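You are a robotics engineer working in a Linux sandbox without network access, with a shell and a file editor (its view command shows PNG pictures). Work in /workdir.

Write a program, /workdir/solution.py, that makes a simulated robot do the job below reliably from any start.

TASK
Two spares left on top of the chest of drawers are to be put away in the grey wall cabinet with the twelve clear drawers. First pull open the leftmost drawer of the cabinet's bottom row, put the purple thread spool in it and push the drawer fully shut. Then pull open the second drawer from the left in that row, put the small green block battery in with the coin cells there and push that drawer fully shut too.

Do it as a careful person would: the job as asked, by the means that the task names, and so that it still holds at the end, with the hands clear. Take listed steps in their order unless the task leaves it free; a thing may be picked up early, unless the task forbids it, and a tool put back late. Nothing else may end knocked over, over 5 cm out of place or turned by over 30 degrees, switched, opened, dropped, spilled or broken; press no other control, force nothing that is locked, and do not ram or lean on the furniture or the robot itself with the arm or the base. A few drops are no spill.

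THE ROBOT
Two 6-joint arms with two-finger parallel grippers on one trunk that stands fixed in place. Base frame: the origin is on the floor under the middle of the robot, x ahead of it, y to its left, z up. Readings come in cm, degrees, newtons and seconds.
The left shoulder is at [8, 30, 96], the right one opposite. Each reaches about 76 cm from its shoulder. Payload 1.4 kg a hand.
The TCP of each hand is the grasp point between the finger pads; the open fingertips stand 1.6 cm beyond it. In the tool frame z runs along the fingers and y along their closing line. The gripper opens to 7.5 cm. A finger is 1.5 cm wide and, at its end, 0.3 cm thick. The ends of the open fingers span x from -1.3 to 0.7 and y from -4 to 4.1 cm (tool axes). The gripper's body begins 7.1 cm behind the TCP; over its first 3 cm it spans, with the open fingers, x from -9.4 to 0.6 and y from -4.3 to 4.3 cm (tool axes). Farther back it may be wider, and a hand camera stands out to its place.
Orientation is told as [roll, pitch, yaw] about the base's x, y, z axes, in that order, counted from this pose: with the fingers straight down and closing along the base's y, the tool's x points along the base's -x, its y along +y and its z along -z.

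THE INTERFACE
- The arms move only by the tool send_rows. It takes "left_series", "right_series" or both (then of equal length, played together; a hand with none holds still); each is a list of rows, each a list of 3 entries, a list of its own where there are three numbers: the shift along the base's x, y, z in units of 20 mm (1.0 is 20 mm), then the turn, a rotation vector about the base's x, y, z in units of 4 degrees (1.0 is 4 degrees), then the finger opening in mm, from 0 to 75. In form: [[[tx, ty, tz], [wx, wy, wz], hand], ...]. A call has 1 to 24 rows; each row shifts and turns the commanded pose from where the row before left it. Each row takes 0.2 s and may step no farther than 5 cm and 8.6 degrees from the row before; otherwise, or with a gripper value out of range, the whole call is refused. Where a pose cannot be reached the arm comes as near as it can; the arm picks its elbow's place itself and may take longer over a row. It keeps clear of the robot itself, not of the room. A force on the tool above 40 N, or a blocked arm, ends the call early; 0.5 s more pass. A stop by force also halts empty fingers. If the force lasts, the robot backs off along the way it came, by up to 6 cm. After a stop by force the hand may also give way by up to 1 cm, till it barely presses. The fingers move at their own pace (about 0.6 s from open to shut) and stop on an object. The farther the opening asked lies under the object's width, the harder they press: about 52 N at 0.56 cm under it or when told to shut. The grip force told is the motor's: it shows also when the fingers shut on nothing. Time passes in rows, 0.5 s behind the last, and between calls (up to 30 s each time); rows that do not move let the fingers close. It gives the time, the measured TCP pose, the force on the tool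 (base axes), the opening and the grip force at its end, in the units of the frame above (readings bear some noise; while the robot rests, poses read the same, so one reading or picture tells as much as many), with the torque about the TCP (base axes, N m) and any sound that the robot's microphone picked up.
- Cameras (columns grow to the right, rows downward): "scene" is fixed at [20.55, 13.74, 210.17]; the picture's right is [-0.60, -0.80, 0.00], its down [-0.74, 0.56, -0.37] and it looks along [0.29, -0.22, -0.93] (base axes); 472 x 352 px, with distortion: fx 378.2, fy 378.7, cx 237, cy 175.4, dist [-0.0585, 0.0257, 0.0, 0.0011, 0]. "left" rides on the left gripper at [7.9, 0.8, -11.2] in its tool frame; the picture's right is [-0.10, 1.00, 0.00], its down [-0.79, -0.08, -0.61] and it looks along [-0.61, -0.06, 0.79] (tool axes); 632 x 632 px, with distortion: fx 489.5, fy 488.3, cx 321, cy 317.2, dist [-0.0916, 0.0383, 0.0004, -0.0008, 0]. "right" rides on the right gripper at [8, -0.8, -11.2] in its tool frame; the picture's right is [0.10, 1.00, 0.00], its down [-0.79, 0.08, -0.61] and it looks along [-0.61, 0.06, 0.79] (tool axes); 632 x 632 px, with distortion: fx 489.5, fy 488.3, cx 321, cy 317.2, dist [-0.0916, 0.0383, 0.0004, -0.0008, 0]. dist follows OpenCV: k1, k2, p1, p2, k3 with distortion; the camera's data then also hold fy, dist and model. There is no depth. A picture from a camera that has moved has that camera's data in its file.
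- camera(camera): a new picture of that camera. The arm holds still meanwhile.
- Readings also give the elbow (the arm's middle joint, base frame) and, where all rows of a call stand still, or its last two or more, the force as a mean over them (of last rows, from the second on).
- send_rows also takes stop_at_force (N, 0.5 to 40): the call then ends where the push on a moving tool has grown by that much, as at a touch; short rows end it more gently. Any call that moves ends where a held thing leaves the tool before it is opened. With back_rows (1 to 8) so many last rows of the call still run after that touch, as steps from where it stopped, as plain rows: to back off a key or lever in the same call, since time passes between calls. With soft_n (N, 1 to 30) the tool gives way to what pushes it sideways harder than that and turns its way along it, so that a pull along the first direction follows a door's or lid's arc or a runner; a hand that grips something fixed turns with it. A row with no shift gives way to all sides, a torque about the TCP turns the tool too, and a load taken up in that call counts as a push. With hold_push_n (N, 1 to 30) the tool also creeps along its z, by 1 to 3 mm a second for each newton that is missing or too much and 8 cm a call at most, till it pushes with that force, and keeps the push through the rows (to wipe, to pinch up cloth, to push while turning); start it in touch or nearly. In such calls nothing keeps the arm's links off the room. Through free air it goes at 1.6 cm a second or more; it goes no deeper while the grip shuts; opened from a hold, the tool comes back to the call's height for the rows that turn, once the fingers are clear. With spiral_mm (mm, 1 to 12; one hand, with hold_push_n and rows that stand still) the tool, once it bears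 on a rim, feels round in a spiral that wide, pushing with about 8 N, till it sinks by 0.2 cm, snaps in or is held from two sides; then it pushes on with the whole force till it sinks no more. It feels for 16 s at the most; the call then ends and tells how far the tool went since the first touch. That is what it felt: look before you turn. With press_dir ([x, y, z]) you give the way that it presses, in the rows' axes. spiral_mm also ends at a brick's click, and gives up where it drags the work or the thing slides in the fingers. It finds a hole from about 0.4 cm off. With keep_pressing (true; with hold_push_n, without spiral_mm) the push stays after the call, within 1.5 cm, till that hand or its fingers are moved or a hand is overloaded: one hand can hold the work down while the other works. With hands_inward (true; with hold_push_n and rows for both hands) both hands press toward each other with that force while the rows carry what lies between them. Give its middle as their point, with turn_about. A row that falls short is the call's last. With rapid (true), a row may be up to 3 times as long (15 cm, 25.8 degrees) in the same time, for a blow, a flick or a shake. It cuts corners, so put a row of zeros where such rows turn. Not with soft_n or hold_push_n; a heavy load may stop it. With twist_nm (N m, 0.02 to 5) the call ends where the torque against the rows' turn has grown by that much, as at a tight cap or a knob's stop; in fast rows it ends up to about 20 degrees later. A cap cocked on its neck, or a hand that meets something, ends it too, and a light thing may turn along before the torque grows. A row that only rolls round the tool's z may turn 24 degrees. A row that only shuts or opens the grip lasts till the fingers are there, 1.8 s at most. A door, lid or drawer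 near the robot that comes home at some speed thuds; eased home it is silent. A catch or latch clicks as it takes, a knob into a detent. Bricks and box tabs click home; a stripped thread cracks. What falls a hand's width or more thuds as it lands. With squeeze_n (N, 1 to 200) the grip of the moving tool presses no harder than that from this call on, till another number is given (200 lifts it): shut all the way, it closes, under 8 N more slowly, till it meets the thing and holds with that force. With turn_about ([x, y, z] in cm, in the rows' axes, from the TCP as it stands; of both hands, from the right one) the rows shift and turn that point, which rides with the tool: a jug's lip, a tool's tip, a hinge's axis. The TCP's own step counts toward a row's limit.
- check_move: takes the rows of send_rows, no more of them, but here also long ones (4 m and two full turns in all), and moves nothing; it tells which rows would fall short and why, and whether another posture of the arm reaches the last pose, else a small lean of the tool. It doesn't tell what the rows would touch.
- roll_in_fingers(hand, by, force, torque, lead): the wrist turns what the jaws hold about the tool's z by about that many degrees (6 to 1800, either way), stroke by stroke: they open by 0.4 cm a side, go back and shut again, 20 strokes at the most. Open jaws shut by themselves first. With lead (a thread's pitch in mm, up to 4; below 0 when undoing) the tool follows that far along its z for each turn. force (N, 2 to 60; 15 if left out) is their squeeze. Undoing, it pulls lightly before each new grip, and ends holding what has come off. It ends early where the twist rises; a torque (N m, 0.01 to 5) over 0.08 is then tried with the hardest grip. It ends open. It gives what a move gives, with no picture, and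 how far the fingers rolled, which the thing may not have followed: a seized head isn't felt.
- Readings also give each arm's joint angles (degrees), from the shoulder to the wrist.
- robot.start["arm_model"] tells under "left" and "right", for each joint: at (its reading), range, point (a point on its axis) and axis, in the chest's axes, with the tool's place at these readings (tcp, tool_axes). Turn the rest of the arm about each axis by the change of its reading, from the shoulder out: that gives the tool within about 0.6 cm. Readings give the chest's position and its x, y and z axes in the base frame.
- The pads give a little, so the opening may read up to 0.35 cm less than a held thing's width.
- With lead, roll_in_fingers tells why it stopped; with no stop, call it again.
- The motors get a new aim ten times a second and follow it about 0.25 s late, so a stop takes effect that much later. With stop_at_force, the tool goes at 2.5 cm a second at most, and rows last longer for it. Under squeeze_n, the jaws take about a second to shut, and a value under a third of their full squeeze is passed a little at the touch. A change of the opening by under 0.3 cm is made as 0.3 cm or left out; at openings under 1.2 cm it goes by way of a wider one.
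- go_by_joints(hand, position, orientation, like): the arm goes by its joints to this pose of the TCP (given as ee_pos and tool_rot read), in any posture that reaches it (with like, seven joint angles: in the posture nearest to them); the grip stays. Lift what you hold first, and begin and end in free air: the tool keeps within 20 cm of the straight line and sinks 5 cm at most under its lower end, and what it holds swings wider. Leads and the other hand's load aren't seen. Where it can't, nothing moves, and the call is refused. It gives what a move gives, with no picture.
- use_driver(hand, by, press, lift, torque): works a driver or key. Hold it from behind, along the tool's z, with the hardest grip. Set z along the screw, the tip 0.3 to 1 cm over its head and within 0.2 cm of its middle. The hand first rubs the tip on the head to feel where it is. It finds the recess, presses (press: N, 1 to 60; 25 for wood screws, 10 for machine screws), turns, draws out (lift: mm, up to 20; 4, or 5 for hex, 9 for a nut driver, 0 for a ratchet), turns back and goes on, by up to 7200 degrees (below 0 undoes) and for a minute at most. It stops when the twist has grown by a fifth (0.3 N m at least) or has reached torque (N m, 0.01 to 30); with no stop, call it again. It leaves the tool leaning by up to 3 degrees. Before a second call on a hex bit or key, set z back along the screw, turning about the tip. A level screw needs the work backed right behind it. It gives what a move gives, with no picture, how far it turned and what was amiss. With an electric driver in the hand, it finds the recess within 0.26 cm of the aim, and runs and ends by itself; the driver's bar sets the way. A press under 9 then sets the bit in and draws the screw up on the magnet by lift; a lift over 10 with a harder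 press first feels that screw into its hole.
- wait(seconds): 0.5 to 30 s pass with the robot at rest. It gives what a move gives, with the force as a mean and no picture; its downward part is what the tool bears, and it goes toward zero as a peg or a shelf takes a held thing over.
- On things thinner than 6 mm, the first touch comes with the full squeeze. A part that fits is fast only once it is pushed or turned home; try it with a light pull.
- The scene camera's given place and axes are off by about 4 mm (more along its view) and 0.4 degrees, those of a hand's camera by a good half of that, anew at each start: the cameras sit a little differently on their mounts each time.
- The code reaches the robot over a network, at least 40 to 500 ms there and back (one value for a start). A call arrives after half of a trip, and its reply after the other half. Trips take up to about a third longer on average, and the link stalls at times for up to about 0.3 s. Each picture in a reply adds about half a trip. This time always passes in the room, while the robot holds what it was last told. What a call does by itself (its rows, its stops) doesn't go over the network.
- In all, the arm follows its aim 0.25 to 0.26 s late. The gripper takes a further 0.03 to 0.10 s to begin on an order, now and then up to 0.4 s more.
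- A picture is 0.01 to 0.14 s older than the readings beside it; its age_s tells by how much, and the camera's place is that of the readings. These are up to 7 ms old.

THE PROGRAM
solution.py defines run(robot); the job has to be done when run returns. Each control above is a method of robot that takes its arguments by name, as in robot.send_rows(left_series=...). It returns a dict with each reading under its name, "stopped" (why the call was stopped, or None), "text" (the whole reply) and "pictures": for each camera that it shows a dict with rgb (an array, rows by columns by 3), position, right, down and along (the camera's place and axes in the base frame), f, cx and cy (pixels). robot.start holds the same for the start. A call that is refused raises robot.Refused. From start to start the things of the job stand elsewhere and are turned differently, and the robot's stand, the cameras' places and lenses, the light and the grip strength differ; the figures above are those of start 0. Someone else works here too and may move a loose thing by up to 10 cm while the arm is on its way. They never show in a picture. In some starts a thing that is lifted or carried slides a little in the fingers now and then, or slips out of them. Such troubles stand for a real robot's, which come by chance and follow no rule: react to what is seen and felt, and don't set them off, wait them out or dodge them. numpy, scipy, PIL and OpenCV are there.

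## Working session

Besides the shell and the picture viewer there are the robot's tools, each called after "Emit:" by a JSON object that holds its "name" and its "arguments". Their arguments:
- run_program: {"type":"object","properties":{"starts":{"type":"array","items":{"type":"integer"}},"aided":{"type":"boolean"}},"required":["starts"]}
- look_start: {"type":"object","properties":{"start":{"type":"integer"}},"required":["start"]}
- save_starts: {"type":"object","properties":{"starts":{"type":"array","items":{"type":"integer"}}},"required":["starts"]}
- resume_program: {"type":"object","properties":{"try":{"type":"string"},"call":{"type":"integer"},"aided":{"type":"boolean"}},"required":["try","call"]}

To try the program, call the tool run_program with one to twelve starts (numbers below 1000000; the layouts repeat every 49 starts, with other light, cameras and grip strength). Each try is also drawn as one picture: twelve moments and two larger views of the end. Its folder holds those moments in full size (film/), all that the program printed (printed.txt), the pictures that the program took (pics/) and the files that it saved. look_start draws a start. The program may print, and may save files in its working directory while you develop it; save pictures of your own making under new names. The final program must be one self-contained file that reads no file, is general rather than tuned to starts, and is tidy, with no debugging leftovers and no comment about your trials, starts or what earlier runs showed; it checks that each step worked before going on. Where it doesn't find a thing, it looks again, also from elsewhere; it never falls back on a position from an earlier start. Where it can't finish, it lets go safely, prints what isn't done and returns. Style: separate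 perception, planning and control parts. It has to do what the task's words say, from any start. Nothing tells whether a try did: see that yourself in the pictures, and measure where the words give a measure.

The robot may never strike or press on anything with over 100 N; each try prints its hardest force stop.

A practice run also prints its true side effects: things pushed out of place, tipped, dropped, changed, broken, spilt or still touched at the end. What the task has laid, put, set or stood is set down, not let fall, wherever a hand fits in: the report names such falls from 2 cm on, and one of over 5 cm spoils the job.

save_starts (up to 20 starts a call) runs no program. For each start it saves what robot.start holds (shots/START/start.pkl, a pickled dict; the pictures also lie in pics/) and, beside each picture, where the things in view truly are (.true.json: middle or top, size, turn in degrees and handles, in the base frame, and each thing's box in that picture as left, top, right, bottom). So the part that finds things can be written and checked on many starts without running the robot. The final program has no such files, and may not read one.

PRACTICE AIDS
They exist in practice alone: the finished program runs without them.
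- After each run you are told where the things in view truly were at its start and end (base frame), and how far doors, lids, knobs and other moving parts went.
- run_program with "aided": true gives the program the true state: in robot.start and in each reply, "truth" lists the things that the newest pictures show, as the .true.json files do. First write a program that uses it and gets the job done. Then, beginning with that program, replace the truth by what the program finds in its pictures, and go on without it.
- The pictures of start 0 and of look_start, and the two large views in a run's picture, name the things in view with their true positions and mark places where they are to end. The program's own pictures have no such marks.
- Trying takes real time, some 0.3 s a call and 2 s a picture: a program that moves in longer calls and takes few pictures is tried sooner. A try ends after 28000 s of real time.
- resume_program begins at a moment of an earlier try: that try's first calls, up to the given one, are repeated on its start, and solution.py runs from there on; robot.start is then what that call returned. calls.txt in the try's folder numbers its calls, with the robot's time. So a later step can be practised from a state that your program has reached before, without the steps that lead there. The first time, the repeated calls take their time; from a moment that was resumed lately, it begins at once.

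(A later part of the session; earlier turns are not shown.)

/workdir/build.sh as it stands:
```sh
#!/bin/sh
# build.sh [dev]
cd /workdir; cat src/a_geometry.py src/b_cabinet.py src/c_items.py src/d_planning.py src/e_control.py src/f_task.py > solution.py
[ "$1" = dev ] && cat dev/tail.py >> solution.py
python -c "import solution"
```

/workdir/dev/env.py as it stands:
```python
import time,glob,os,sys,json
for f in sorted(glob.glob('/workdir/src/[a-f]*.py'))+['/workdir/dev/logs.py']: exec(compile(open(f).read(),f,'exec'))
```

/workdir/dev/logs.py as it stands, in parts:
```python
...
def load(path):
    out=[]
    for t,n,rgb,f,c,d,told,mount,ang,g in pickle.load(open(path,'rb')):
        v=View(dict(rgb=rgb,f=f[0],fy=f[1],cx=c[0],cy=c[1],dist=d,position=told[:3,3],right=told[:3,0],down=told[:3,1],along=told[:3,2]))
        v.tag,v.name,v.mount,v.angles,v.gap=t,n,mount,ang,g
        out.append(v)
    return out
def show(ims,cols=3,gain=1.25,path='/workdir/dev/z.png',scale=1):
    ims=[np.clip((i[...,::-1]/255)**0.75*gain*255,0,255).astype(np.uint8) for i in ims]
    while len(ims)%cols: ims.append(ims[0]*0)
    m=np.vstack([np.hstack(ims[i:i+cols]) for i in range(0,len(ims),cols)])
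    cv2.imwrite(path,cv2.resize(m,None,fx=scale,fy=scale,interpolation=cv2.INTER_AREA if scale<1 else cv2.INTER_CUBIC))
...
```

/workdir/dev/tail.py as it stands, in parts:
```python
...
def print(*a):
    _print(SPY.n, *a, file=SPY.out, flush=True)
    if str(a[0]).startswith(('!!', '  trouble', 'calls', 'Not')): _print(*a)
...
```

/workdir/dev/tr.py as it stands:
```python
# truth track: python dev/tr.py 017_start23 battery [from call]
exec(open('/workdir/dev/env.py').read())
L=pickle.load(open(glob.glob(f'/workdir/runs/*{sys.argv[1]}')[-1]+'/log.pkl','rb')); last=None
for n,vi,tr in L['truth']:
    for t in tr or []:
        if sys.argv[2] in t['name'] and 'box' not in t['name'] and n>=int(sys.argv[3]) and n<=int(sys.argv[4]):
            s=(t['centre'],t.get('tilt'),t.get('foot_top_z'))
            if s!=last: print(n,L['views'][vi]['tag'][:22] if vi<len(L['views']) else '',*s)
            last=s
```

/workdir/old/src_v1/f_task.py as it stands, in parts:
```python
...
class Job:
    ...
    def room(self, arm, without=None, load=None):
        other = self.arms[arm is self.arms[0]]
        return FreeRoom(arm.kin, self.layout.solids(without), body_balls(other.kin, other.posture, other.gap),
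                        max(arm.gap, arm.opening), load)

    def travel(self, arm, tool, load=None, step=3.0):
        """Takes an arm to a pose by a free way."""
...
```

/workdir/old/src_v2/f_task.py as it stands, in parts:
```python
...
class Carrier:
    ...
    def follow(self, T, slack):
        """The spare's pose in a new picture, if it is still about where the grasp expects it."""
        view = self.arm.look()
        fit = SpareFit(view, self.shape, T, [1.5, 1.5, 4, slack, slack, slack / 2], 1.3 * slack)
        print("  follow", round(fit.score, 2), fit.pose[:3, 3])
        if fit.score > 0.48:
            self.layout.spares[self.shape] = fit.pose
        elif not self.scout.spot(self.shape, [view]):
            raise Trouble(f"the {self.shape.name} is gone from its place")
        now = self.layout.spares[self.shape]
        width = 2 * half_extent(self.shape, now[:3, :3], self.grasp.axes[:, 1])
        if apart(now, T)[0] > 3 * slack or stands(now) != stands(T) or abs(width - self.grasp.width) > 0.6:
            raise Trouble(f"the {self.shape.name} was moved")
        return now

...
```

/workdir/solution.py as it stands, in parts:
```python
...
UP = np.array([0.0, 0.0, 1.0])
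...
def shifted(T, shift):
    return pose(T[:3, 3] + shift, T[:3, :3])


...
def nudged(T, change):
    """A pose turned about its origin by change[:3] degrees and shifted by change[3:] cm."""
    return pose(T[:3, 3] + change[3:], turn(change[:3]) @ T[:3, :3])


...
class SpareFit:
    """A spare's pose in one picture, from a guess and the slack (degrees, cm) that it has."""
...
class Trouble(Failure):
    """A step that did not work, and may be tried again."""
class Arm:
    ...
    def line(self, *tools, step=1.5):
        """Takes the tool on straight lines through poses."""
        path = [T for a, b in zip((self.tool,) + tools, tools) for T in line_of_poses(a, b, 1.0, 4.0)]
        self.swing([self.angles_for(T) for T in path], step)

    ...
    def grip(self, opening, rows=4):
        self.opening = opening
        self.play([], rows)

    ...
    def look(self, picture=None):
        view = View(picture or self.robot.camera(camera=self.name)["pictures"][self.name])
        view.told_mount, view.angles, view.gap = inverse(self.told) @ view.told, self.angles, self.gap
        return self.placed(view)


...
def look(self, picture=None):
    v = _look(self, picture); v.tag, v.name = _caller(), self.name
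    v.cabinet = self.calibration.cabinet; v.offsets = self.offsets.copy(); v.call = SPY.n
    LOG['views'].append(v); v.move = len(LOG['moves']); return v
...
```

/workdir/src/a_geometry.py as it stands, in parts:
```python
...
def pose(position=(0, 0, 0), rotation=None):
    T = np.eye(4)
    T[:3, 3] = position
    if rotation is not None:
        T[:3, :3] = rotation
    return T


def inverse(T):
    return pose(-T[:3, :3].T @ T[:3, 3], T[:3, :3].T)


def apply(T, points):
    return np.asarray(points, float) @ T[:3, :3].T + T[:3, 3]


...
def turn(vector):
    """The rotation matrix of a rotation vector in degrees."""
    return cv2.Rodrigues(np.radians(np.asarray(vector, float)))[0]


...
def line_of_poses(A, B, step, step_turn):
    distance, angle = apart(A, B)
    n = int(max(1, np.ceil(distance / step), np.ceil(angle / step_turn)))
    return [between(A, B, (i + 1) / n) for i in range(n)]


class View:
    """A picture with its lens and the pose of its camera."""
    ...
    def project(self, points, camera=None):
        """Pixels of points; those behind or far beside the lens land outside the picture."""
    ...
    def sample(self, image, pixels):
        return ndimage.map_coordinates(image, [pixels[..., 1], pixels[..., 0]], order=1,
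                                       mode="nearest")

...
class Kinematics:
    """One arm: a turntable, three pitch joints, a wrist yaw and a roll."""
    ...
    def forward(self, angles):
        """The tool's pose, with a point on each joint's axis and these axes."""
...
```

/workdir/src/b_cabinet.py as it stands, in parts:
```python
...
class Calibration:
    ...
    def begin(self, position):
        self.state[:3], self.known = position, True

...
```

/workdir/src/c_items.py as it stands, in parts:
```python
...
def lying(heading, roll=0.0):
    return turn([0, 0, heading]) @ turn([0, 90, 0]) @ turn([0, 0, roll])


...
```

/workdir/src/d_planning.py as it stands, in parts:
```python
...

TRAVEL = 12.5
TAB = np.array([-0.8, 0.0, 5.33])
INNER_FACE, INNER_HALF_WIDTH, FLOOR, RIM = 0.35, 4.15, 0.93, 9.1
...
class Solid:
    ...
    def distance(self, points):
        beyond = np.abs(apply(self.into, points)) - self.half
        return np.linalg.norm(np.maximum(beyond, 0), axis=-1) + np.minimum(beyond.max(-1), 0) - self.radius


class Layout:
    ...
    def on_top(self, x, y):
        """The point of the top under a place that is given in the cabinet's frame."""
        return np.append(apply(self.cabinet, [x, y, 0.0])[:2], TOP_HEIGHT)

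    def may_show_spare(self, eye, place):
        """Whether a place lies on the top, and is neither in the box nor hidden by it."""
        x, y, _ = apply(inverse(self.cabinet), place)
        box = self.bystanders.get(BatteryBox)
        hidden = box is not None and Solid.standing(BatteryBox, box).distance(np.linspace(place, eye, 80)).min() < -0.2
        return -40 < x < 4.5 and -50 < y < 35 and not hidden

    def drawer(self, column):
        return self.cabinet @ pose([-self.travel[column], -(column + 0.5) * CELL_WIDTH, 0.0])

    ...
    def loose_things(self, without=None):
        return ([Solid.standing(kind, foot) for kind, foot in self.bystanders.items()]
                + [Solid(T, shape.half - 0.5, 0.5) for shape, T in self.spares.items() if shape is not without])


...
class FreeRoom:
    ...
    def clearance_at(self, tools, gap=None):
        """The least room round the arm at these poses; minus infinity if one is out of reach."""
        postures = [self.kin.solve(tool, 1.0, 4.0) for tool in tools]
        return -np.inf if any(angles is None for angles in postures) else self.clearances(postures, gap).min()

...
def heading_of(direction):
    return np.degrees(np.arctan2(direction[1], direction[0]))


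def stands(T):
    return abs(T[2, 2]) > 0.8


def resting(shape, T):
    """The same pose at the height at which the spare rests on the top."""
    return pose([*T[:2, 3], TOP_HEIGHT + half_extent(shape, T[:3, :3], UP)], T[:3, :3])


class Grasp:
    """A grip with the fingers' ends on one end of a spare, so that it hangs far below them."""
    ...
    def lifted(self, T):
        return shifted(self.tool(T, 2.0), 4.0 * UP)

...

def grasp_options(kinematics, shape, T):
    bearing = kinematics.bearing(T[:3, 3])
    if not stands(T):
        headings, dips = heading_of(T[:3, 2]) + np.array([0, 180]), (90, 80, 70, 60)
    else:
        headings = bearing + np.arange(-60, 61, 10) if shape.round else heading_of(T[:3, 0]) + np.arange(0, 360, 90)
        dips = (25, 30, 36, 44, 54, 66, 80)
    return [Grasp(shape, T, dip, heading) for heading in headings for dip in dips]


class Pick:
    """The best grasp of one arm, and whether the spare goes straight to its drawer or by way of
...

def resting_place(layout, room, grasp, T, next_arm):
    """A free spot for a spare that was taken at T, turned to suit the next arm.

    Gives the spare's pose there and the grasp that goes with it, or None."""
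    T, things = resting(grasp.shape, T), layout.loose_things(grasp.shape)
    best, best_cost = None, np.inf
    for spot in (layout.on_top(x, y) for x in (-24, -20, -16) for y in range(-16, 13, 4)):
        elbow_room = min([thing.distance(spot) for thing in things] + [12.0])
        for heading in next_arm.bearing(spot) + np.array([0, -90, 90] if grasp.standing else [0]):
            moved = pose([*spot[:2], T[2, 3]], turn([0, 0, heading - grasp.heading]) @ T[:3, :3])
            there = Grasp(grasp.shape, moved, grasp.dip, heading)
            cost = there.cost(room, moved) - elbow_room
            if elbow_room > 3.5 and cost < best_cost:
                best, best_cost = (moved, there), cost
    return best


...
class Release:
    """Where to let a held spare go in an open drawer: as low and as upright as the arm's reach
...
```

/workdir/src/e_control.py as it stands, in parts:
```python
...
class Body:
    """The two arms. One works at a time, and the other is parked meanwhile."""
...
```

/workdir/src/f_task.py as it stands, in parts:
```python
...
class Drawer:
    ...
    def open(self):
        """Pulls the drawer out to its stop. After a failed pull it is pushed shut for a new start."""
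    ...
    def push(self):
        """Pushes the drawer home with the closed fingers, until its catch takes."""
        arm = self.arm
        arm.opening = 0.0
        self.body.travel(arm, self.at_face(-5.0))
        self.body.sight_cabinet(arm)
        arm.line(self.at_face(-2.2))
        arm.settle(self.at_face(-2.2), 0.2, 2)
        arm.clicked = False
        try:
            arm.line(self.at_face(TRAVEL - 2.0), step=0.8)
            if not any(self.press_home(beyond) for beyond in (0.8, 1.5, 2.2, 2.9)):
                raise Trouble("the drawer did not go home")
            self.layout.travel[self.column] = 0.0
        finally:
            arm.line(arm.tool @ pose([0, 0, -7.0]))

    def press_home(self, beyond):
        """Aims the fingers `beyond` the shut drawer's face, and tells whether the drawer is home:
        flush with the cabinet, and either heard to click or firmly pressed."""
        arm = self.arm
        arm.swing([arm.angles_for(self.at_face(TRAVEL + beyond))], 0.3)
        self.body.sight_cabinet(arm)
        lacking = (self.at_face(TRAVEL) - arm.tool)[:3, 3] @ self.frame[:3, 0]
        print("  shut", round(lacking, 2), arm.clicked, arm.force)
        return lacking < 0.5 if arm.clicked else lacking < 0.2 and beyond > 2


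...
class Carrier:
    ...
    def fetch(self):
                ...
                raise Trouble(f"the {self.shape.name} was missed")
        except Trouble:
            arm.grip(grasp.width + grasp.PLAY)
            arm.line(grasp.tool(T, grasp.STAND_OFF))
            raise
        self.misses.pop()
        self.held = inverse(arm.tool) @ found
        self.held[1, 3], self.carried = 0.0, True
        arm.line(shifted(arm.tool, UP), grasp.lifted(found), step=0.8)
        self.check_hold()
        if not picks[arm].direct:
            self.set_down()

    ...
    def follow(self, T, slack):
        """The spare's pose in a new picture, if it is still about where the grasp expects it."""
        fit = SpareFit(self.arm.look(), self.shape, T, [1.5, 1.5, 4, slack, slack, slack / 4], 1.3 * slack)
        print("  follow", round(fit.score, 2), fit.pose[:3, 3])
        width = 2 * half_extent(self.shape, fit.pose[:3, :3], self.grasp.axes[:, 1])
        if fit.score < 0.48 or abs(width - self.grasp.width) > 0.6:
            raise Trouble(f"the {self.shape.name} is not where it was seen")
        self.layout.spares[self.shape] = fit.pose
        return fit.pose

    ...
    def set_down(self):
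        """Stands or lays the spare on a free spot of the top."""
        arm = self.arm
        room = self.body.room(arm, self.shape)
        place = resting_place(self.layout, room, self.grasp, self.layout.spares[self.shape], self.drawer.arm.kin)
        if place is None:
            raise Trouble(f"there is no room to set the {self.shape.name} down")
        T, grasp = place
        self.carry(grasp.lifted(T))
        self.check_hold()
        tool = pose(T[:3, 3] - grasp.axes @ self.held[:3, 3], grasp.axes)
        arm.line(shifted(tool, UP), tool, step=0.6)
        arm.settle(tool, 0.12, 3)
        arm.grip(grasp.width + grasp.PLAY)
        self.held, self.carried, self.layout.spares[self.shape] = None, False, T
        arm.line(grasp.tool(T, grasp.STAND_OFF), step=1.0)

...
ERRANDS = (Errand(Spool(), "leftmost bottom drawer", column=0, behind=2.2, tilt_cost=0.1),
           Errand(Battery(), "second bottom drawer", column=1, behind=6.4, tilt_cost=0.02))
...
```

View /workdir/dev/z.png

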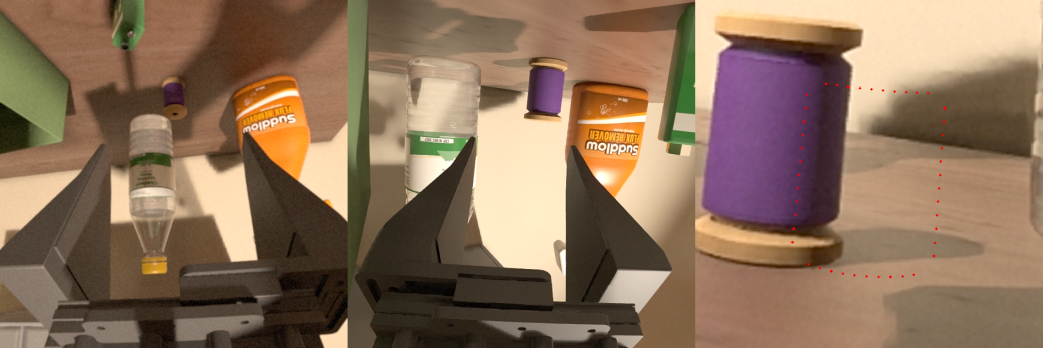

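```bash
cd /workdir; python - <<'E'
p='src/f_task.py'; s=open(p).read()
s=s.replace('''        fit = SpareFit(self.arm.look(), self.shape, T, [1.5, 1.5, 4, slack, slack, slack / 4], 1.3 * slack)
''','''        view = self.arm.look()
        fit = max((SpareFit(view, self.shape, T, [1.5, 1.5, 4, far, far, far / 4], 1.3 * far)
                   for far in (slack, 2 * slack)), key=lambda fit: fit.score)
''')
s=s.replace("for beyond in (0.8, 1.5, 2.2, 2.9)):","for beyond in (0.8, 1.5, 2.2, 2.9, 3.6)):")
s=s.replace("return lacking < 0.5 if arm.clicked else lacking < 0.2 and beyond > 2","return lacking < 0.7 if arm.clicked else lacking < 0.4 and beyond > 3")
open(p,'w').write(s)
E
cat > dev/hook.py <<'E'

_put_in = Carrier.put_in
def put_in(self):
    if not getattr(self, 'dropped', 0):
        self.dropped = 1; arm = self.arm
        arm.line(shifted(arm.tool, 3 * UP), step=1.0)
        arm.line(nudged(shifted(arm.tool, 2 * UP), np.array([8, 8, 0, 0, 0, 0.])), step=1.0)
        arm.grip(arm.gap + 1.0); arm.grip(0.0)
        raise Trouble('test drop')
    _put_in(self)
Carrier.put_in = put_in
E
./build.sh dev; cat dev/hook.py >> solution.py
```

```text
(no output)
```

Emit:
{"name": "run_program", "arguments": {"starts": [32,34,36,37], "aided": true}}

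```text
start 32: the program ran to its end; ended at 945 s after 471 calls; force stops 0; side effects: thread spool on the floor; picture: runs/019_start32/film.png
truly, at the start (base frame, cm): bottom left parts cabinet drawer middle [72.3, 1.6, 117.0], slid to 0.0 (shut 0.0, open 12.5); thread spool middle [37.2, 8.6, 88.1], turned 109.0 degrees; bottom second parts cabinet drawer middle [72.3, -8.1, 117.0], slid to 0.0 (shut 0.0, open 12.5); block battery middle [47.6, -0.1, 88.4], turned -102.0 degrees; steel parts dish middle [50.5, -40.0, 88.1], turned -90.0 degrees; used battery box middle [42.5, -19.0, 90.0], turned -84.0 degrees; flux remover bottle middle [60.8, 12.0, 97.2], turned -70.0 degrees; flux remover bottle trigger middle [59.8, 14.9, 104.0], turned to -0.0 degrees (shut 0.0, open 20.0); measuring jug middle [63.0, 57.0, 82.2], turned 30.0 degrees; top chest drawer middle [51.4, -13.0, 69.1], slid to 0.0 (shut 0.0, open 34.3); water bottle middle [65.8, -5.0, 96.6], turned -90.0 degrees
truly, at the end (base frame, cm): bottom left parts cabinet drawer middle [72.3, 1.6, 117.0], slid to 0.02 (shut 0.0, open 12.5); bottom left parts cabinet drawer inside top [72.4, 1.6, 114.2], turned -90.0 degrees; bottom second parts cabinet drawer middle [72.3, -8.1, 117.0], slid to -0.0 (shut 0.0, open 12.5); block battery middle [49.2, 2.3, 86.9], turned 127.0 degrees; bottom second parts cabinet drawer inside top [72.5, -8.1, 114.2], turned -90.0 degrees; used battery box middle [42.5, -19.0, 90.0], turned -84.0 degrees; steel parts dish middle [50.5, -40.0, 88.1], turned -90.0 degrees; flux remover bottle trigger middle [59.8, 14.9, 104.0], turned to -0.0 degrees (shut 0.0, open 20.0); socket block switch middle [44.5, 55.5, 78.8], slid to 0.0 (shut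 0.0, open 1.2); flux remover bottle middle [60.8, 12.0, 97.2], turned -70.0 degrees
truly, parts that move: bottom left parts cabinet drawer slides from 0 (shut) to 125 (open) mm: 0 at the start, 0 to 124.8 on the way, 0.2 at the end; bottom second parts cabinet drawer slides from 0 (shut) to 125 (open) mm: 0 at the start, 0 to 124.8 on the way, -0 at the end; flux remover bottle trigger turns from 0 (shut) to 20 (open) degrees: -0 at the start, -0 to -0 on the way, -0 at the end; top chest drawer slides from 0 (shut) to 343 (open) mm: 0 at the start, 0 to 0 on the way, 0 at the end; bottom right parts cabinet drawer slides from 0 (shut) to 125 (open) mm: 0 at the start, 0 to 0 on the way, 0 at the end; middle left parts cabinet drawer slides from 0 (shut) to 125 (open) mm: 0 at the start, 0 to 0 on the way, 0 at the end; bottom third parts cabinet drawer slides from 0 (shut) to 125 (open) mm: 0 at the start, 0 to 0 on the way, 0 at the end; middle second parts cabinet drawer slides from 0 (shut) to 125 (open) mm: 0 at the start, 0 to 0 on the way, 0 at the end
!! call 60 ['heard: thud, thud']
  trouble: test drop
!! arrived 0
Not done: putting the thread spool into the leftmost bottom drawer, because the thread spool is seen neither on the top nor in the drawer.
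!! call 133 ['heard: thud']
  trouble: test drop
!! arrived 0
  trouble: the block battery is not where it was seen
Not done: putting the block battery into the second bottom drawer, because the block battery is not where it was seen.
calls 471 robot time 945.1 cpu 46.5

start 34: the program ran to its end; ended at 410 s after 211 calls; force stops 0; side effects: none; picture: runs/019_start34/film.png
truly, at the start (base frame, cm): bottom left parts cabinet drawer middle [72.3, 1.6, 117.0], slid to 0.0 (shut 0.0, open 12.5); thread spool middle [44.9, 5.8, 88.1], turned 105.0 degrees; bottom second parts cabinet drawer middle [72.3, -8.1, 117.0], slid to 0.0 (shut 0.0, open 12.5); block battery middle [40.3, -4.3, 88.4], turned -143.0 degrees; used battery box middle [47.3, -19.0, 90.0], turned -84.0 degrees; steel parts dish middle [55.3, -40.0, 88.1], turned -90.0 degrees; flux remover bottle middle [60.8, 12.0, 97.2], turned -70.0 degrees; flux remover bottle trigger middle [59.8, 14.9, 104.0], turned to -0.0 degrees (shut 0.0, open 20.0); top chest drawer middle [51.4, -13.0, 69.1], slid to 0.0 (shut 0.0, open 34.3); measuring jug middle [63.0, 57.0, 82.2], turned 30.0 degrees; water bottle middle [65.8, -5.0, 96.6], turned -90.0 degrees
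truly, at the end (base frame, cm): bottom left parts cabinet drawer middle [72.3, 1.6, 117.0], slid to -0.0 (shut 0.0, open 12.5); thread spool middle [72.0, 1.7, 116.3], turned 34.0 degrees; bottom left parts cabinet drawer inside top [72.5, 1.6, 114.2], turned -90.0 degrees; bottom second parts cabinet drawer middle [72.3, -8.1, 117.0], slid to -0.0 (shut 0.0, open 12.5); bottom second parts cabinet drawer inside top [72.5, -8.1, 114.2], turned -90.0 degrees; used battery box middle [47.3, -19.0, 90.0], turned -84.0 degrees; flux remover bottle trigger middle [59.8, 14.9, 104.0], turned to -0.0 degrees (shut 0.0, open 20.0); steel parts dish middle [55.3, -40.0, 88.1], turned -90.0 degrees; flux remover bottle middle [60.8, 12.0, 97.2], turned -70.0 degrees
truly, parts that move: bottom left parts cabinet drawer slides from 0 (shut) to 125 (open) mm: 0 at the start, 0 to 124.8 on the way, -0 at the end; bottom second parts cabinet drawer slides from 0 (shut) to 125 (open) mm: 0 at the start, 0 to 124.8 on the way, -0 at the end; flux remover bottle trigger turns from 0 (shut) to 20 (open) degrees: -0 at the start, -0 to -0 on the way, -0 at the end; top chest drawer slides from 0 (shut) to 343 (open) mm: 0 at the start, 0 to 0 on the way, 0 at the end; middle left parts cabinet drawer slides from 0 (shut) to 125 (open) mm: 0 at the start, 0 to 0 on the way, 0 at the end; middle second parts cabinet drawer slides from 0 (shut) to 125 (open) mm: 0 at the start, 0 to 0 on the way, 0 at the end; top left parts cabinet drawer slides from 0 (shut) to 125 (open) mm: 0 at the start, 0 to 0 on the way, 0 at the end; bottom third parts cabinet drawer slides from 0 (shut) to 125 (open) mm: 0 at the start, 0 to 0 on the way, 0 at the end
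!! call 60 ['heard: thud']
  trouble: test drop
!! arrived 0
!! call 158 ['heard: thud']
  trouble: test drop
!! arrived 0
  trouble: the block battery is not where it was seen
Not done: putting the block battery into the second bottom drawer, because the block battery is seen neither on the top nor in the drawer.
calls 211 robot time 410.3 cpu 26.7

start 36: the program ran to its end; ended at 319 s after 187 calls; force stops 0; side effects: block battery on the floor; thread spool on the floor; block battery was dropped, not set down; thread spool was dropped, not set down; picture: runs/019_start36/film.png
truly, at the start (base frame, cm): bottom left parts cabinet drawer middle [72.3, 1.6, 117.0], slid to 0.0 (shut 0.0, open 12.5); thread spool middle [37.8, 18.2, 88.1], turned 171.0 degrees; bottom second parts cabinet drawer middle [72.3, -8.1, 117.0], slid to 0.0 (shut 0.0, open 12.5); block battery middle [42.4, -4.5, 88.4], turned 162.0 degrees; used battery box middle [45.8, -20.6, 90.0], turned -84.0 degrees; steel parts dish middle [53.8, -41.6, 88.1], turned -90.0 degrees; flux remover bottle middle [60.8, 12.0, 97.2], turned -70.0 degrees; flux remover bottle trigger middle [59.8, 14.9, 104.0], turned to -0.0 degrees (shut 0.0, open 20.0); top chest drawer middle [51.4, -13.0, 69.1], slid to 0.0 (shut 0.0, open 34.3); measuring jug middle [63.0, 57.0, 82.2], turned 30.0 degrees; water bottle middle [65.8, -5.0, 96.6], turned -90.0 degrees
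truly, at the end (base frame, cm): bottom left parts cabinet drawer middle [72.3, 1.6, 117.0], slid to -0.0 (shut 0.0, open 12.5); bottom left parts cabinet drawer inside top [72.5, 1.6, 114.2], turned -90.0 degrees; bottom second parts cabinet drawer middle [72.3, -8.1, 117.0], slid to 0.03 (shut 0.0, open 12.5); used battery box middle [45.8, -20.6, 90.0], turned -84.0 degrees; steel parts dish middle [53.8, -41.6, 88.1], turned -90.0 degrees; flux remover bottle trigger middle [59.8, 14.9, 104.0], turned to -0.0 degrees (shut 0.0, open 20.0); flux remover bottle middle [60.8, 12.0, 97.2], turned -70.0 degrees
truly, parts that move: bottom left parts cabinet drawer slides from 0 (shut) to 125 (open) mm: 0 at the start, 0 to 124.8 on the way, -0 at the end; bottom second parts cabinet drawer slides from 0 (shut) to 125 (open) mm: 0 at the start, 0 to 124.8 on the way, 0.3 at the end; flux remover bottle trigger turns from 0 (shut) to 20 (open) degrees: -0 at the start, -0 to -0 on the way, -0 at the end; top chest drawer slides from 0 (shut) to 343 (open) mm: 0 at the start, 0 to 0 on the way, 0 at the end; bottom right parts cabinet drawer slides from 0 (shut) to 125 (open) mm: 0 at the start, 0 to 0 on the way, 0 at the end; bottom third parts cabinet drawer slides from 0 (shut) to 125 (open) mm: 0 at the start, 0 to 0 on the way, 0 at the end; middle left parts cabinet drawer slides from 0 (shut) to 125 (open) mm: 0 at the start, 0 to 0 on the way, 0 at the end; middle second parts cabinet drawer slides from 0 (shut) to 125 (open) mm: 0 at the start, 0 to 0 on the way, 0 at the end
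!! call 61 ['heard: thud, thud, thud']
  trouble: test drop
!! arrived 0
Not done: putting the thread spool into the leftmost bottom drawer, because the thread spool is seen neither on the top nor in the drawer.
!! call 134 ['heard: thud, thud']
  trouble: test drop
!! arrived 0
  trouble: the block battery is not where it was seen
Not done: putting the block battery into the second bottom drawer, because the block battery is seen neither on the top nor in the drawer.
calls 187 robot time 319.3 cpu 24.1

start 37: the program ran to its end; ended at 360 s after 233 calls; force stops 0; side effects: none; picture: runs/019_start37/film.png
truly, at the start (base frame, cm): bottom left parts cabinet drawer middle [72.3, 1.6, 117.0], slid to 0.0 (shut 0.0, open 12.5); thread spool middle [51.0, 6.6, 88.1], turned 61.0 degrees; bottom second parts cabinet drawer middle [72.3, -8.1, 117.0], slid to 0.0 (shut 0.0, open 12.5); block battery middle [37.1, -6.2, 88.4], turned -93.0 degrees; used battery box middle [48.7, -19.0, 90.0], turned -84.0 degrees; steel parts dish middle [56.7, -40.0, 88.1], turned -90.0 degrees; flux remover bottle middle [60.8, 12.0, 97.2], turned -70.0 degrees; flux remover bottle trigger middle [59.8, 14.9, 104.0], turned to -0.0 degrees (shut 0.0, open 20.0); top chest drawer middle [51.4, -13.0, 69.1], slid to 0.0 (shut 0.0, open 34.3); measuring jug middle [63.0, 57.0, 82.2], turned 30.0 degrees; water bottle middle [65.8, -5.0, 96.6], turned -90.0 degrees
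truly, at the end (base frame, cm): bottom left parts cabinet drawer middle [72.3, 1.6, 117.0], slid to -0.0 (shut 0.0, open 12.5); thread spool middle [70.1, 3.2, 115.6], turned 116.0 degrees; bottom left parts cabinet drawer inside top [72.5, 1.6, 114.2], turned -90.0 degrees; bottom second parts cabinet drawer middle [72.3, -8.1, 117.0], slid to -0.0 (shut 0.0, open 12.5); bottom second parts cabinet drawer inside top [72.5, -8.1, 114.2], turned -90.0 degrees; used battery box middle [48.7, -19.0, 90.0], turned -84.0 degrees; flux remover bottle trigger middle [59.8, 14.9, 104.0], turned to -0.0 degrees (shut 0.0, open 20.0); steel parts dish middle [56.7, -40.0, 88.1], turned -90.0 degrees; flux remover bottle middle [60.8, 12.0, 97.2], turned -70.0 degrees
truly, parts that move: bottom left parts cabinet drawer slides from 0 (shut) to 125 (open) mm: 0 at the start, 0 to 124.8 on the way, -0 at the end; bottom second parts cabinet drawer slides from 0 (shut) to 125 (open) mm: 0 at the start, 0 to 124.8 on the way, -0 at the end; flux remover bottle trigger turns from 0 (shut) to 20 (open) degrees: -0 at the start, -0 to -0 on the way, -0 at the end; top chest drawer slides from 0 (shut) to 343 (open) mm: 0 at the start, 0 to 0 on the way, -0 at the end; middle left parts cabinet drawer slides from 0 (shut) to 125 (open) mm: 0 at the start, 0 to 0 on the way, 0 at the end; middle second parts cabinet drawer slides from 0 (shut) to 125 (open) mm: 0 at the start, 0 to 0 on the way, 0 at the end; bottom third parts cabinet drawer slides from 0 (shut) to 125 (open) mm: 0 at the start, 0 to 0 on the way, 0 at the end; top left parts cabinet drawer slides from 0 (shut) to 125 (open) mm: 0 at the start, 0 to 0 on the way, 0 at the end
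  trouble: test drop
!! arrived 0
!! call 178 ['heard: thud, thud, thud, thud']
  trouble: test drop
!! arrived 0
  trouble: the block battery is not where it was seen
Not done: putting the block battery into the second bottom drawer, because the block battery is seen neither on the top nor in the drawer.
calls 233 robot time 359.5 cpu 23.4
```

```bash
cd /workdir; for s in 32 34 36 37; do echo "== $s"; awk '/test drop/{n++} n==2' runs/019_start$s/detail.txt | cut -c1-90 | head -9; python dev/tr.py 019_start$s battery 100 330 | tail -n 4; done
```

```text
== 32
134   trouble: test drop
138 !! arrived 0
140 grasp left 60 -58 False inf* 8.3*
143   follow 0.83 [46.66 14.11 86.96]
145   follow 0.82 [46.71 14.11 86.9 ]
147   follow 0.79 [46.76 14.07 86.85]
147   error [ 0.06 -0.05 -0.02]
150   hold 2.59 0.73 [1.6  0.01 0.59] [-0.11 -0.11 -0.16 -0.02  0.01  0.1 ]
152   hold 2.59 0.75 [1.61 0.06 0.48] [-0.18 -0.07 -0.28  0.01  0.06 -0.12]
308 overlook<confirmed<loc [45.2, 18.5, 86.9] 90 [86.0, 87.7]
321 check_hold<fetch<stow< [44.8, 18.0, 92.0] 91 [91.1, 92.9]
323 check_hold<set_down<fe [44.8, 17.9, 92.0] 90 [91.1, 92.9]
330 overlook<confirmed<loc [45.2, 18.7, 86.9] 90 [86.0, 87.7]
== 34
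159   trouble: test drop
163 !! arrived 0
165 grasp left 25 14 True inf* 4.3
168   follow 0.0 [47.27 38.87 89.23]
170   trouble: the block battery is not where it was seen
203 Not done: putting the block battery into the second bottom drawer, because the block b
209   shut 0.1 True [-13.8  -4.4  -4.1]
211 calls 211 robot time 410.3 cpu 26.7
103 sight_cabinet<put_in<p [40.3, -4.3, 88.4] 0 [86.0, 90.8]
154 check_hold<fetch<stow< [38.7, -5.3, 92.7] 1 [90.2, 95.2]
162 sight_cabinet<front<st [14.9, -12.9, 5.9] 90 [4.6, 7.2]
== 36
135   trouble: test drop
139 !! arrived 0
141 grasp left 25 1 True inf* 4.4
144   follow 0.0 [46.54 35.49 89.46]
146   trouble: the block battery is not where it was seen
179 Not done: putting the block battery into the second bottom drawer, because the block b
185   shut 0.17 True [-13.2  -3.3  -3.5]
187 calls 187 robot time 319.3 cpu 24.1
102 sight_cabinet<press_ho [42.4, -4.5, 88.4] 0 [86.0, 90.8]
130 check_hold<fetch<stow< [40.3, -4.0, 92.7] 1 [90.3, 95.2]
138 sight_cabinet<front<st [15.6, 25.5, 1.3] 90 [0.0, 2.6]
== 37
179   trouble: test drop
183 !! arrived 0
185 grasp left 25 51 True inf* 5.1
188   follow 0.02 [45.31 38.54 89.33]
190   trouble: the block battery is not where it was seen
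223 Not done: putting the block battery into the second bottom drawer, because the block b
231   shut 0.32 True [-12.5  -4.3  -5.1]
233 calls 233 robot time 359.5 cpu 23.4
101 overlook<confirmed<loc [37.1, -6.2, 88.4] 0 [86.0, 90.8]
174 check_hold<fetch<stow< [35.2, -6.2, 92.9] 4 [90.4, 95.4]
182 sight_cabinet<front<st [19.6, -1.0, 5.5] 90 [4.6, 6.3]
```

```bash
cd /workdir
cat > dev/p8.py <<'E'
exec(open('/workdir/dev/env.py').read())
ims=[];seen=set()
for s in range(40):
    st=pickle.load(open(f'/workdir/shots/{s}/start.pkl','rb'))
    tr=json.load(open(glob.glob(f'/workdir/shots/{s}/pics/*scene*true.json')[0])); tr=tr if isinstance(tr,list) else tr.get('things',tr)
    d=[t for t in tr if t['name']=='bottom left parts cabinet drawer'][0]['centre']
    if round(d[0]) in seen: continue
    seen.add(round(d[0])); o=np.array([d[0]-7.5,d[1]+4.85]); v=View(st['pictures']['scene'])
    x,y=np.meshgrid(np.arange(20,-45,-0.2),np.arange(45,-75,-0.2),indexing='ij')
    px=v.project(np.stack([x+o[0],y+o[1],np.full_like(x,86)],-1))
    im=np.dstack([v.sample(v.soft[...,c],px) for c in range(3)]).astype(np.uint8).copy()
    for X in (-30,-35): cv2.line(im,(0,int((20-X)*5)),(30,int((20-X)*5)),(255,0,0),1); cv2.line(im,(280,int((20-X)*5)),(310,int((20-X)*5)),(255,0,0),1)
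    for Y in (20,25,30,-60,-65): cv2.line(im,(int((45-Y)*5),150),(int((45-Y)*5),180),(0,0,255),1)
    ims.append(im); print(s,o)
show(ims,cols=2)
for d in sorted(glob.glob('/workdir/runs/01[678]*')):
    L=pickle.load(open(d+'/log.pkl','rb')); st=L['start']; out=[]; cx=L['views'][-1]['cabinet'][0,3]
    for m in L['moves']:
        if 'carry' in m['tag']:
            kin=Kinematics(st['arm_model'][m['name']],pose(st['chest position'],np.array(st['chest axes']).T))
            P=np.array([kin.forward(a)[0][:3,3] for a in m['aims']]); i=P[:,0].argmin(); out.append(f'{P[0,0]-cx:.0f}>{P[i,0]-cx:.0f}@{P[i,2]:.0f}'+(f' STOP z{m["tool"][2,3]:.0f}' if m['stop'] else ''))
    print(d[-2:],*out,end=' | ')
E
python dev/p8.py
```

```text
0 [64.8   6.45]
4 [59.8   1.45]
15 -18>-23@118 -23>-25@134 | 17 -24>-24@128 -21>-25@129 | 18 -18>-23@118 -27>-27@97 | 19 -19>-23@119 -30>-30@98 | 20 -21>-24@129 -22>-24@128 | t9 -22>-25@129 -20>-24@105 | 11 -17>-24@118 -26>-26@97 | 21 -25>-25@128 -30>-30@96 | 22 -23>-25@129 -20>-24@127 | 23 -16>-25@128 -26>-26@98 | 24 -19>-22@120 -16>-24@129 | 25 -22>-22@98 -26>-26@98 | 26 -12>-25@111 -25>-25@95 | 27 -19>-24@117 -28>-28@95 | 21 -25>-25@96 -30>-30@96 | 25 -21>-24@127 -26>-26@98 | 28 -17>-24@110 -21>-25@107 | 29 -20>-26@109 -30>-30@95 STOP z105 -27>-27@95 | 30 -11>-29@103 -20>-24@128 | 31 -29>-29@95 -22>-26@106 | 
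```

View /workdir/dev/z.png

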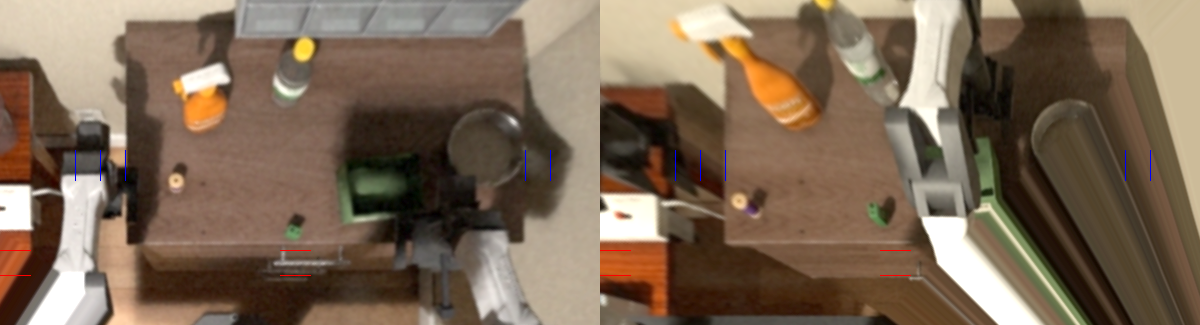

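```bash
cd /workdir; python - <<'E'
p='src/d_planning.py'; s=open(p).read()
s=s.replace('''TRAVEL = 12.5
''','''TOP_FRONT, TOP_LEFT, TOP_RIGHT = -29.0, 20.0, -60.0
TRAVEL = 12.5
''')
s=s.replace("return -40 < x < 4.5 and -50 < y < 35 and not hidden","return TOP_FRONT - 3 < x < 4.5 and TOP_RIGHT - 3 < y < TOP_LEFT + 3 and not hidden")
s=s.replace("return shifted(self.tool(T, 2.0), 4.0 * UP)","return shifted(self.tool(T), 3.0 * UP)")
a=s.index('def resting_place'); b=s.index('# ====',a)
s=s[:a]+'''def away_from_edges(layout, room, tool):
    """The pose that has a lifted spare well in from the top's edges, as far as there is room."""
    x, y, _ = apply(inverse(layout.cabinet), tool[:3, 3])
    shift = layout.on_top(max(x, TOP_FRONT + 9), min(y, TOP_LEFT - 9)) - layout.on_top(x, y)
    for farther in line_of_poses(tool, shifted(tool, shift), 1.0, 1.0):
        if room.clearance_at([farther]) < 2.0:
            break
        tool = farther
    return tool


def resting_place(layout, room, next_room, grasp, T):
    """A free spot for a spare that was taken at T, where the next arm gets a good grasp on it.

    Gives the spare's pose there and the grasp that goes with it, or None."""
    shape, T, things = grasp.shape, resting(grasp.shape, T), layout.loose_things(grasp.shape)
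    best, best_cost = None, np.inf
    for spot in (layout.on_top(x, y) for x in (-19, -15, -23) for y in range(-16, 13, 4)):
        elbow_room = min([thing.distance(spot) for thing in things] + [9.0])
        for heading in room.kin.bearing(spot) + np.arange(-75, 76, 25) if elbow_room > 3.5 else []:
            moved = pose([*spot[:2], T[2, 3]], turn([0, 0, heading - grasp.heading]) @ T[:3, :3])
            there = Grasp(shape, moved, grasp.dip, heading)
            cost = there.cost(room, moved) - 0.3 * elbow_room
            if cost < best_cost:
                options = grasp_options(next_room.kin, shape, moved, shallow=True)
                cost += min(option.cost(next_room, moved) for option in options)
            if cost < best_cost:
                best, best_cost = (moved, there), cost
    return best


'''+s[b:]
s=s.replace('''def grasp_options(kinematics, shape, T):
    bearing = kinematics.bearing(T[:3, 3])
    if not stands(T):
        headings, dips = heading_of(T[:3, 2]) + np.array([0, 180]), (90, 80, 70, 60)
    else:
        headings = bearing + np.arange(-60, 61, 10) if shape.round else heading_of(T[:3, 0]) + np.arange(0, 360, 90)
        dips = (25, 30, 36, 44, 54, 66, 80)
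    return [Grasp(shape, T, dip, heading) for heading in headings for dip in dips]
''','''def grasp_options(kinematics, shape, T, shallow=False):
    """The grasps to choose from, or only the shallowest, which suit the drawer best."""
    if not stands(T):
        headings = heading_of(T[:3, 2]) + np.array([0, 180])
    elif shape.round:
        headings = kinematics.bearing(T[:3, 3]) + np.arange(-60, 61, 10)
    else:
        headings = heading_of(T[:3, 0]) + np.arange(0, 360, 90)
    dips = (25, 30, 36, 44, 54, 66, 80) if stands(T) else (60, 70, 80, 90)
    return [Grasp(shape, T, dip, heading) for heading in headings for dip in (dips[:1] if shallow else dips)]
''')
open(p,'w').write(s)
p='src/f_task.py'; s=open(p).read()
s=s.replace('''        arm.line(shifted(arm.tool, UP), grasp.lifted(found), step=0.8)
''','''        inward = away_from_edges(self.layout, self.body.room(arm, self.shape, self.held), grasp.lifted(found))
        arm.line(grasp.lifted(found), inward, step=0.8)
''')
s=s.replace('''        room = self.body.room(arm, self.shape)
        place = resting_place(self.layout, room, self.grasp, self.layout.spares[self.shape], self.drawer.arm.kin)
''','''        room, next_room = (self.body.room(each, self.shape) for each in (arm, self.drawer.arm))
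        place = resting_place(self.layout, room, next_room, self.grasp, self.layout.spares[self.shape])
''')
open(p,'w').write(s)
E
cat > dev/t12.py <<'E'
# offline: lying spares anywhere -> can the plan deliver?
exec(open('/workdir/dev/env.py').read())
class R: pass
rng=np.random.default_rng(int(sys.argv[1])); res=Counter(); tm=[]
for it in range(int(sys.argv[2])):
    s=int(rng.integers(40)); r=R(); r.start=pickle.load(open(f'/workdir/shots/{s}/start.pkl','rb'))
    tr=json.load(open(glob.glob(f'/workdir/shots/{s}/pics/*scene*true.json')[0])); tr={t['name']:t for t in (tr if isinstance(tr,list) else tr.get('things',tr))}
    if 'used battery box' not in tr: continue
    d=tr['bottom left parts cabinet drawer']['centre']; b=Body(r); b.calibration.begin([d[0]-7.5,d[1]+4.85,113.27]); lay=b.layout
    lay.bystanders[BatteryBox]=pose([*tr['used battery box']['centre'][:2],86],turn([0,0,-84])); lay.bystanders[SprayBottle]=pose(lay.on_top(-4,5.55))
    e=ERRANDS[int(rng.integers(2))]; sh=e.shape; lay.travel[e.column]=TRAVEL; dr=Drawer(b,e.column)
    p=lay.on_top(rng.uniform(-27,-8),rng.uniform(-16,17))
    if min(t.distance(p+UP) for t in lay.loose_things())<2.5: continue
    T=resting(sh,pose(p,lying(rng.uniform(0,180),90*rng.integers(2)) if sys.argv[3]=='L' else turn([0,0,rng.uniform(0,180)]))); hist=[]
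    for k in range(4):
        lay.spares[sh]=T; picks={a:Pick(b.room(a,sh),e,T,dr.frame,[]) for a in dr.arms}; a=min(picks,key=lambda a:picks[a].cost); pk=picks[a]
        if pk.grasp is None: hist.append('none'); break
        hist.append(a.name[0]+str(pk.grasp.dip))
        if pk.direct: hist.append('ok'); break
        t0=time.time(); pl=resting_place(lay,b.room(a,sh),b.room(dr.arm,sh),pk.grasp,T); tm.append(time.time()-t0)
        if pl is None: hist.append('noroom'); break
        T=pl[0]
    res[(sh.name[:6],hist[-1] if hist[-1][0] in 'no' else 'loop',len(hist)-1)]+=1
    if hist[-1]!='ok': print(s,sh.name[:6],d[:2],apply(inverse(lay.cabinet),p)[:2].round(),round(heading_of(T[:3,2])),hist)
print(sorted(res.items()),np.round(max(tm,default=0),1))
E
(python dev/t12.py 1 70 L > /tmp/a.txt & python dev/t12.py 2 70 S > /tmp/b.txt; wait); cat /tmp/a.txt /tmp/b.txt | cut -c1-260
```

```text
18 block  [72.3, 11.6] [ -9. -11.] 171 ['none']
12 block  [67.3, 1.6] [-11.  -2.] 99 ['none']
3 thread [72.3, 1.6] [-13.   2.] 59 ['none']
31 thread [72.3, 1.6] [-18. -12.] 73 ['none']
14 thread [67.3, -3.4] [-15.  12.] 174 ['l60', 'l60', 'l60', 'l60']
10 thread [72.3, 1.6] [-17.   1.] 136 ['none']
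2 thread [72.3, -3.4] [-11.   7.] 142 ['none']
26 block  [72.3, 1.6] [-10.  -0.] 49 ['none']
0 block  [72.3, 1.6] [-13.  12.] 51 ['none']
6 thread [72.3, 1.6] [-10.  -2.] 106 ['none']
15 block  [72.3, 11.6] [-14. -10.] 71 ['none']
20 thread [72.3, 1.6] [-22.  -2.] -41 ['r60', 'l60', 'l60', 'l60']
25 block  [72.3, 1.6] [-13.   6.] 78 ['none']
21 block  [72.3, 11.6] [-8. -8.] 46 ['none']
8 block  [72.3, 11.6] [-11.   8.] 66 ['none']
7 thread [72.3, 1.6] [-21.   3.] 139 ['l60', 'l60', 'l60', 'l60']
30 thread [72.3, 1.6] [-13.   4.] 165 ['none']
39 block  [72.3, 1.6] [-17. -13.] 88 ['none']
16 block  [72.3, 6.5] [-11. -12.] 132 ['none']
7 thread [72.3, 1.6] [-9. -7.] 135 ['none']
17 block  [72.3, 1.6] [-10. -15.] 55 ['none']
5 thread [72.3, 6.5] [-20.  -0.] -37 ['l60', 'l60', 'l60', 'l60']
11 block  [72.3, 11.6] [-13.   4.] 52 ['none']
7 thread [72.3, 1.6] [-16. -11.] 139 ['l60', 'l60', 'l60', 'l60']
32 thread [72.3, 1.6] [-17. -11.] 129 ['none']
11 thread [72.3, 11.6] [-26. -10.] 25 ['r60', 'r60', 'r60', 'r60']
3 thread [72.3, 1.6] [-20. -13.] 108 ['none']
1 thread [72.3, 1.6] [-14. -11.] 69 ['none']
27 block  [72.3, 11.6] [-15. -15.] 145 ['none']
31 thread [72.3, 1.6] [-14.   7.] 29 ['none']
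37 thread [72.3, 1.6] [-13. -14.] 30 ['none']
36 thread [72.3, 1.6] [-17.   2.] 90 ['none']
16 block  [72.3, 6.5] [-9. -1.] 151 ['none']
[(('block ', 'none', 0), 14), (('block ', 'ok', 1), 14), (('block ', 'ok', 2), 5), (('thread', 'loop', 3), 6), (('thread', 'none', 0), 13), (('thread', 'ok', 1), 8), (('thread', 'ok', 2), 5), (('thread', 'ok', 3), 1)] 0.4
[(('block ', 'ok', 1), 25), (('thread', 'ok', 1), 40)] 0
```

```bash
cd /workdir; cat > dev/t13.py <<'E'
exec(open('/workdir/dev/env.py').read())
class R: pass
r=R(); r.start=pickle.load(open('/workdir/shots/0/start.pkl','rb')); Release.MOST_FALL=9
for e in ERRANDS:
  for cx,cy in ((59.8,1.45),(59.8,6.45),(64.8,1.45),(64.8,6.45),(64.8,11.35),(64.8,16.45)):
    b=Body(r); b.calibration.begin([cx,cy,113.27]); lay=b.layout; lay.travel[e.column]=TRAVEL; dr=Drawer(b,e.column); sh=e.shape
    T=resting(sh,pose([45,0,0],lying(0))); out=[]
    for dip in (45,60,70,80,90):
        g=Grasp(sh,T,dip,0); rel=Release(dr.arm.kin,dr.frame,e._replace(tilt_cost=0),inverse(g.tool(T))@T,g.width)
        out.append(f'{dip}: {rel.fall:.1f}@{rel.dip:.0f}' if rel.cost<np.inf else f'{dip}: -')
    print(sh.name[:6],cx,cy,dr.arm.name,*out,sep='  ')
E
python dev/t13.py
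```

```text
thread  59.8  1.45  right  45: 4.6@21  60: 3.9@21  70: 3.6@21  80: 3.4@21  90: 3.4@22
thread  59.8  6.45  left  45: 4.6@19  60: 4.0@19  70: 3.7@22  80: 3.6@24  90: 3.5@22
thread  64.8  1.45  right  45: 4.8@15  60: 4.2@17  70: 4.0@17  80: 3.9@19  90: 3.8@18
thread  64.8  6.45  left  45: 4.9@13  60: 4.3@13  70: 4.1@17  80: 3.9@16  90: 3.9@18
thread  64.8  11.35  left  45: 4.7@18  60: 4.1@18  70: 3.8@20  80: 3.6@19  90: 3.6@22
thread  64.8  16.45  left  45: 4.5@23  60: 3.8@23  70: 3.5@23  80: 3.3@23  90: 3.3@23
block   59.8  1.45  right  45: 2.1@31  60: 1.3@31  70: 0.8@31  80: 0.5@31  90: 0.3@32
block   59.8  6.45  right  45: 2.6@28  60: 1.8@28  70: 1.4@28  80: 1.3@27  90: 0.9@28
block   64.8  1.45  right  45: 3.1@22  60: 2.4@23  70: 2.1@23  80: 1.8@23  90: 1.7@23
block   64.8  6.45  right  45: 3.6@19  60: 2.9@19  70: 2.5@19  80: 2.3@19  90: 2.3@19
block   64.8  11.35  right  45: 4.2@13  60: 3.6@13  70: 3.3@13  80: 3.2@13  90: 3.0@14
block   64.8  16.45  left  45: 4.3@12  60: 3.7@12  70: 3.5@12  80: 3.3@12  90: 3.3@12
```

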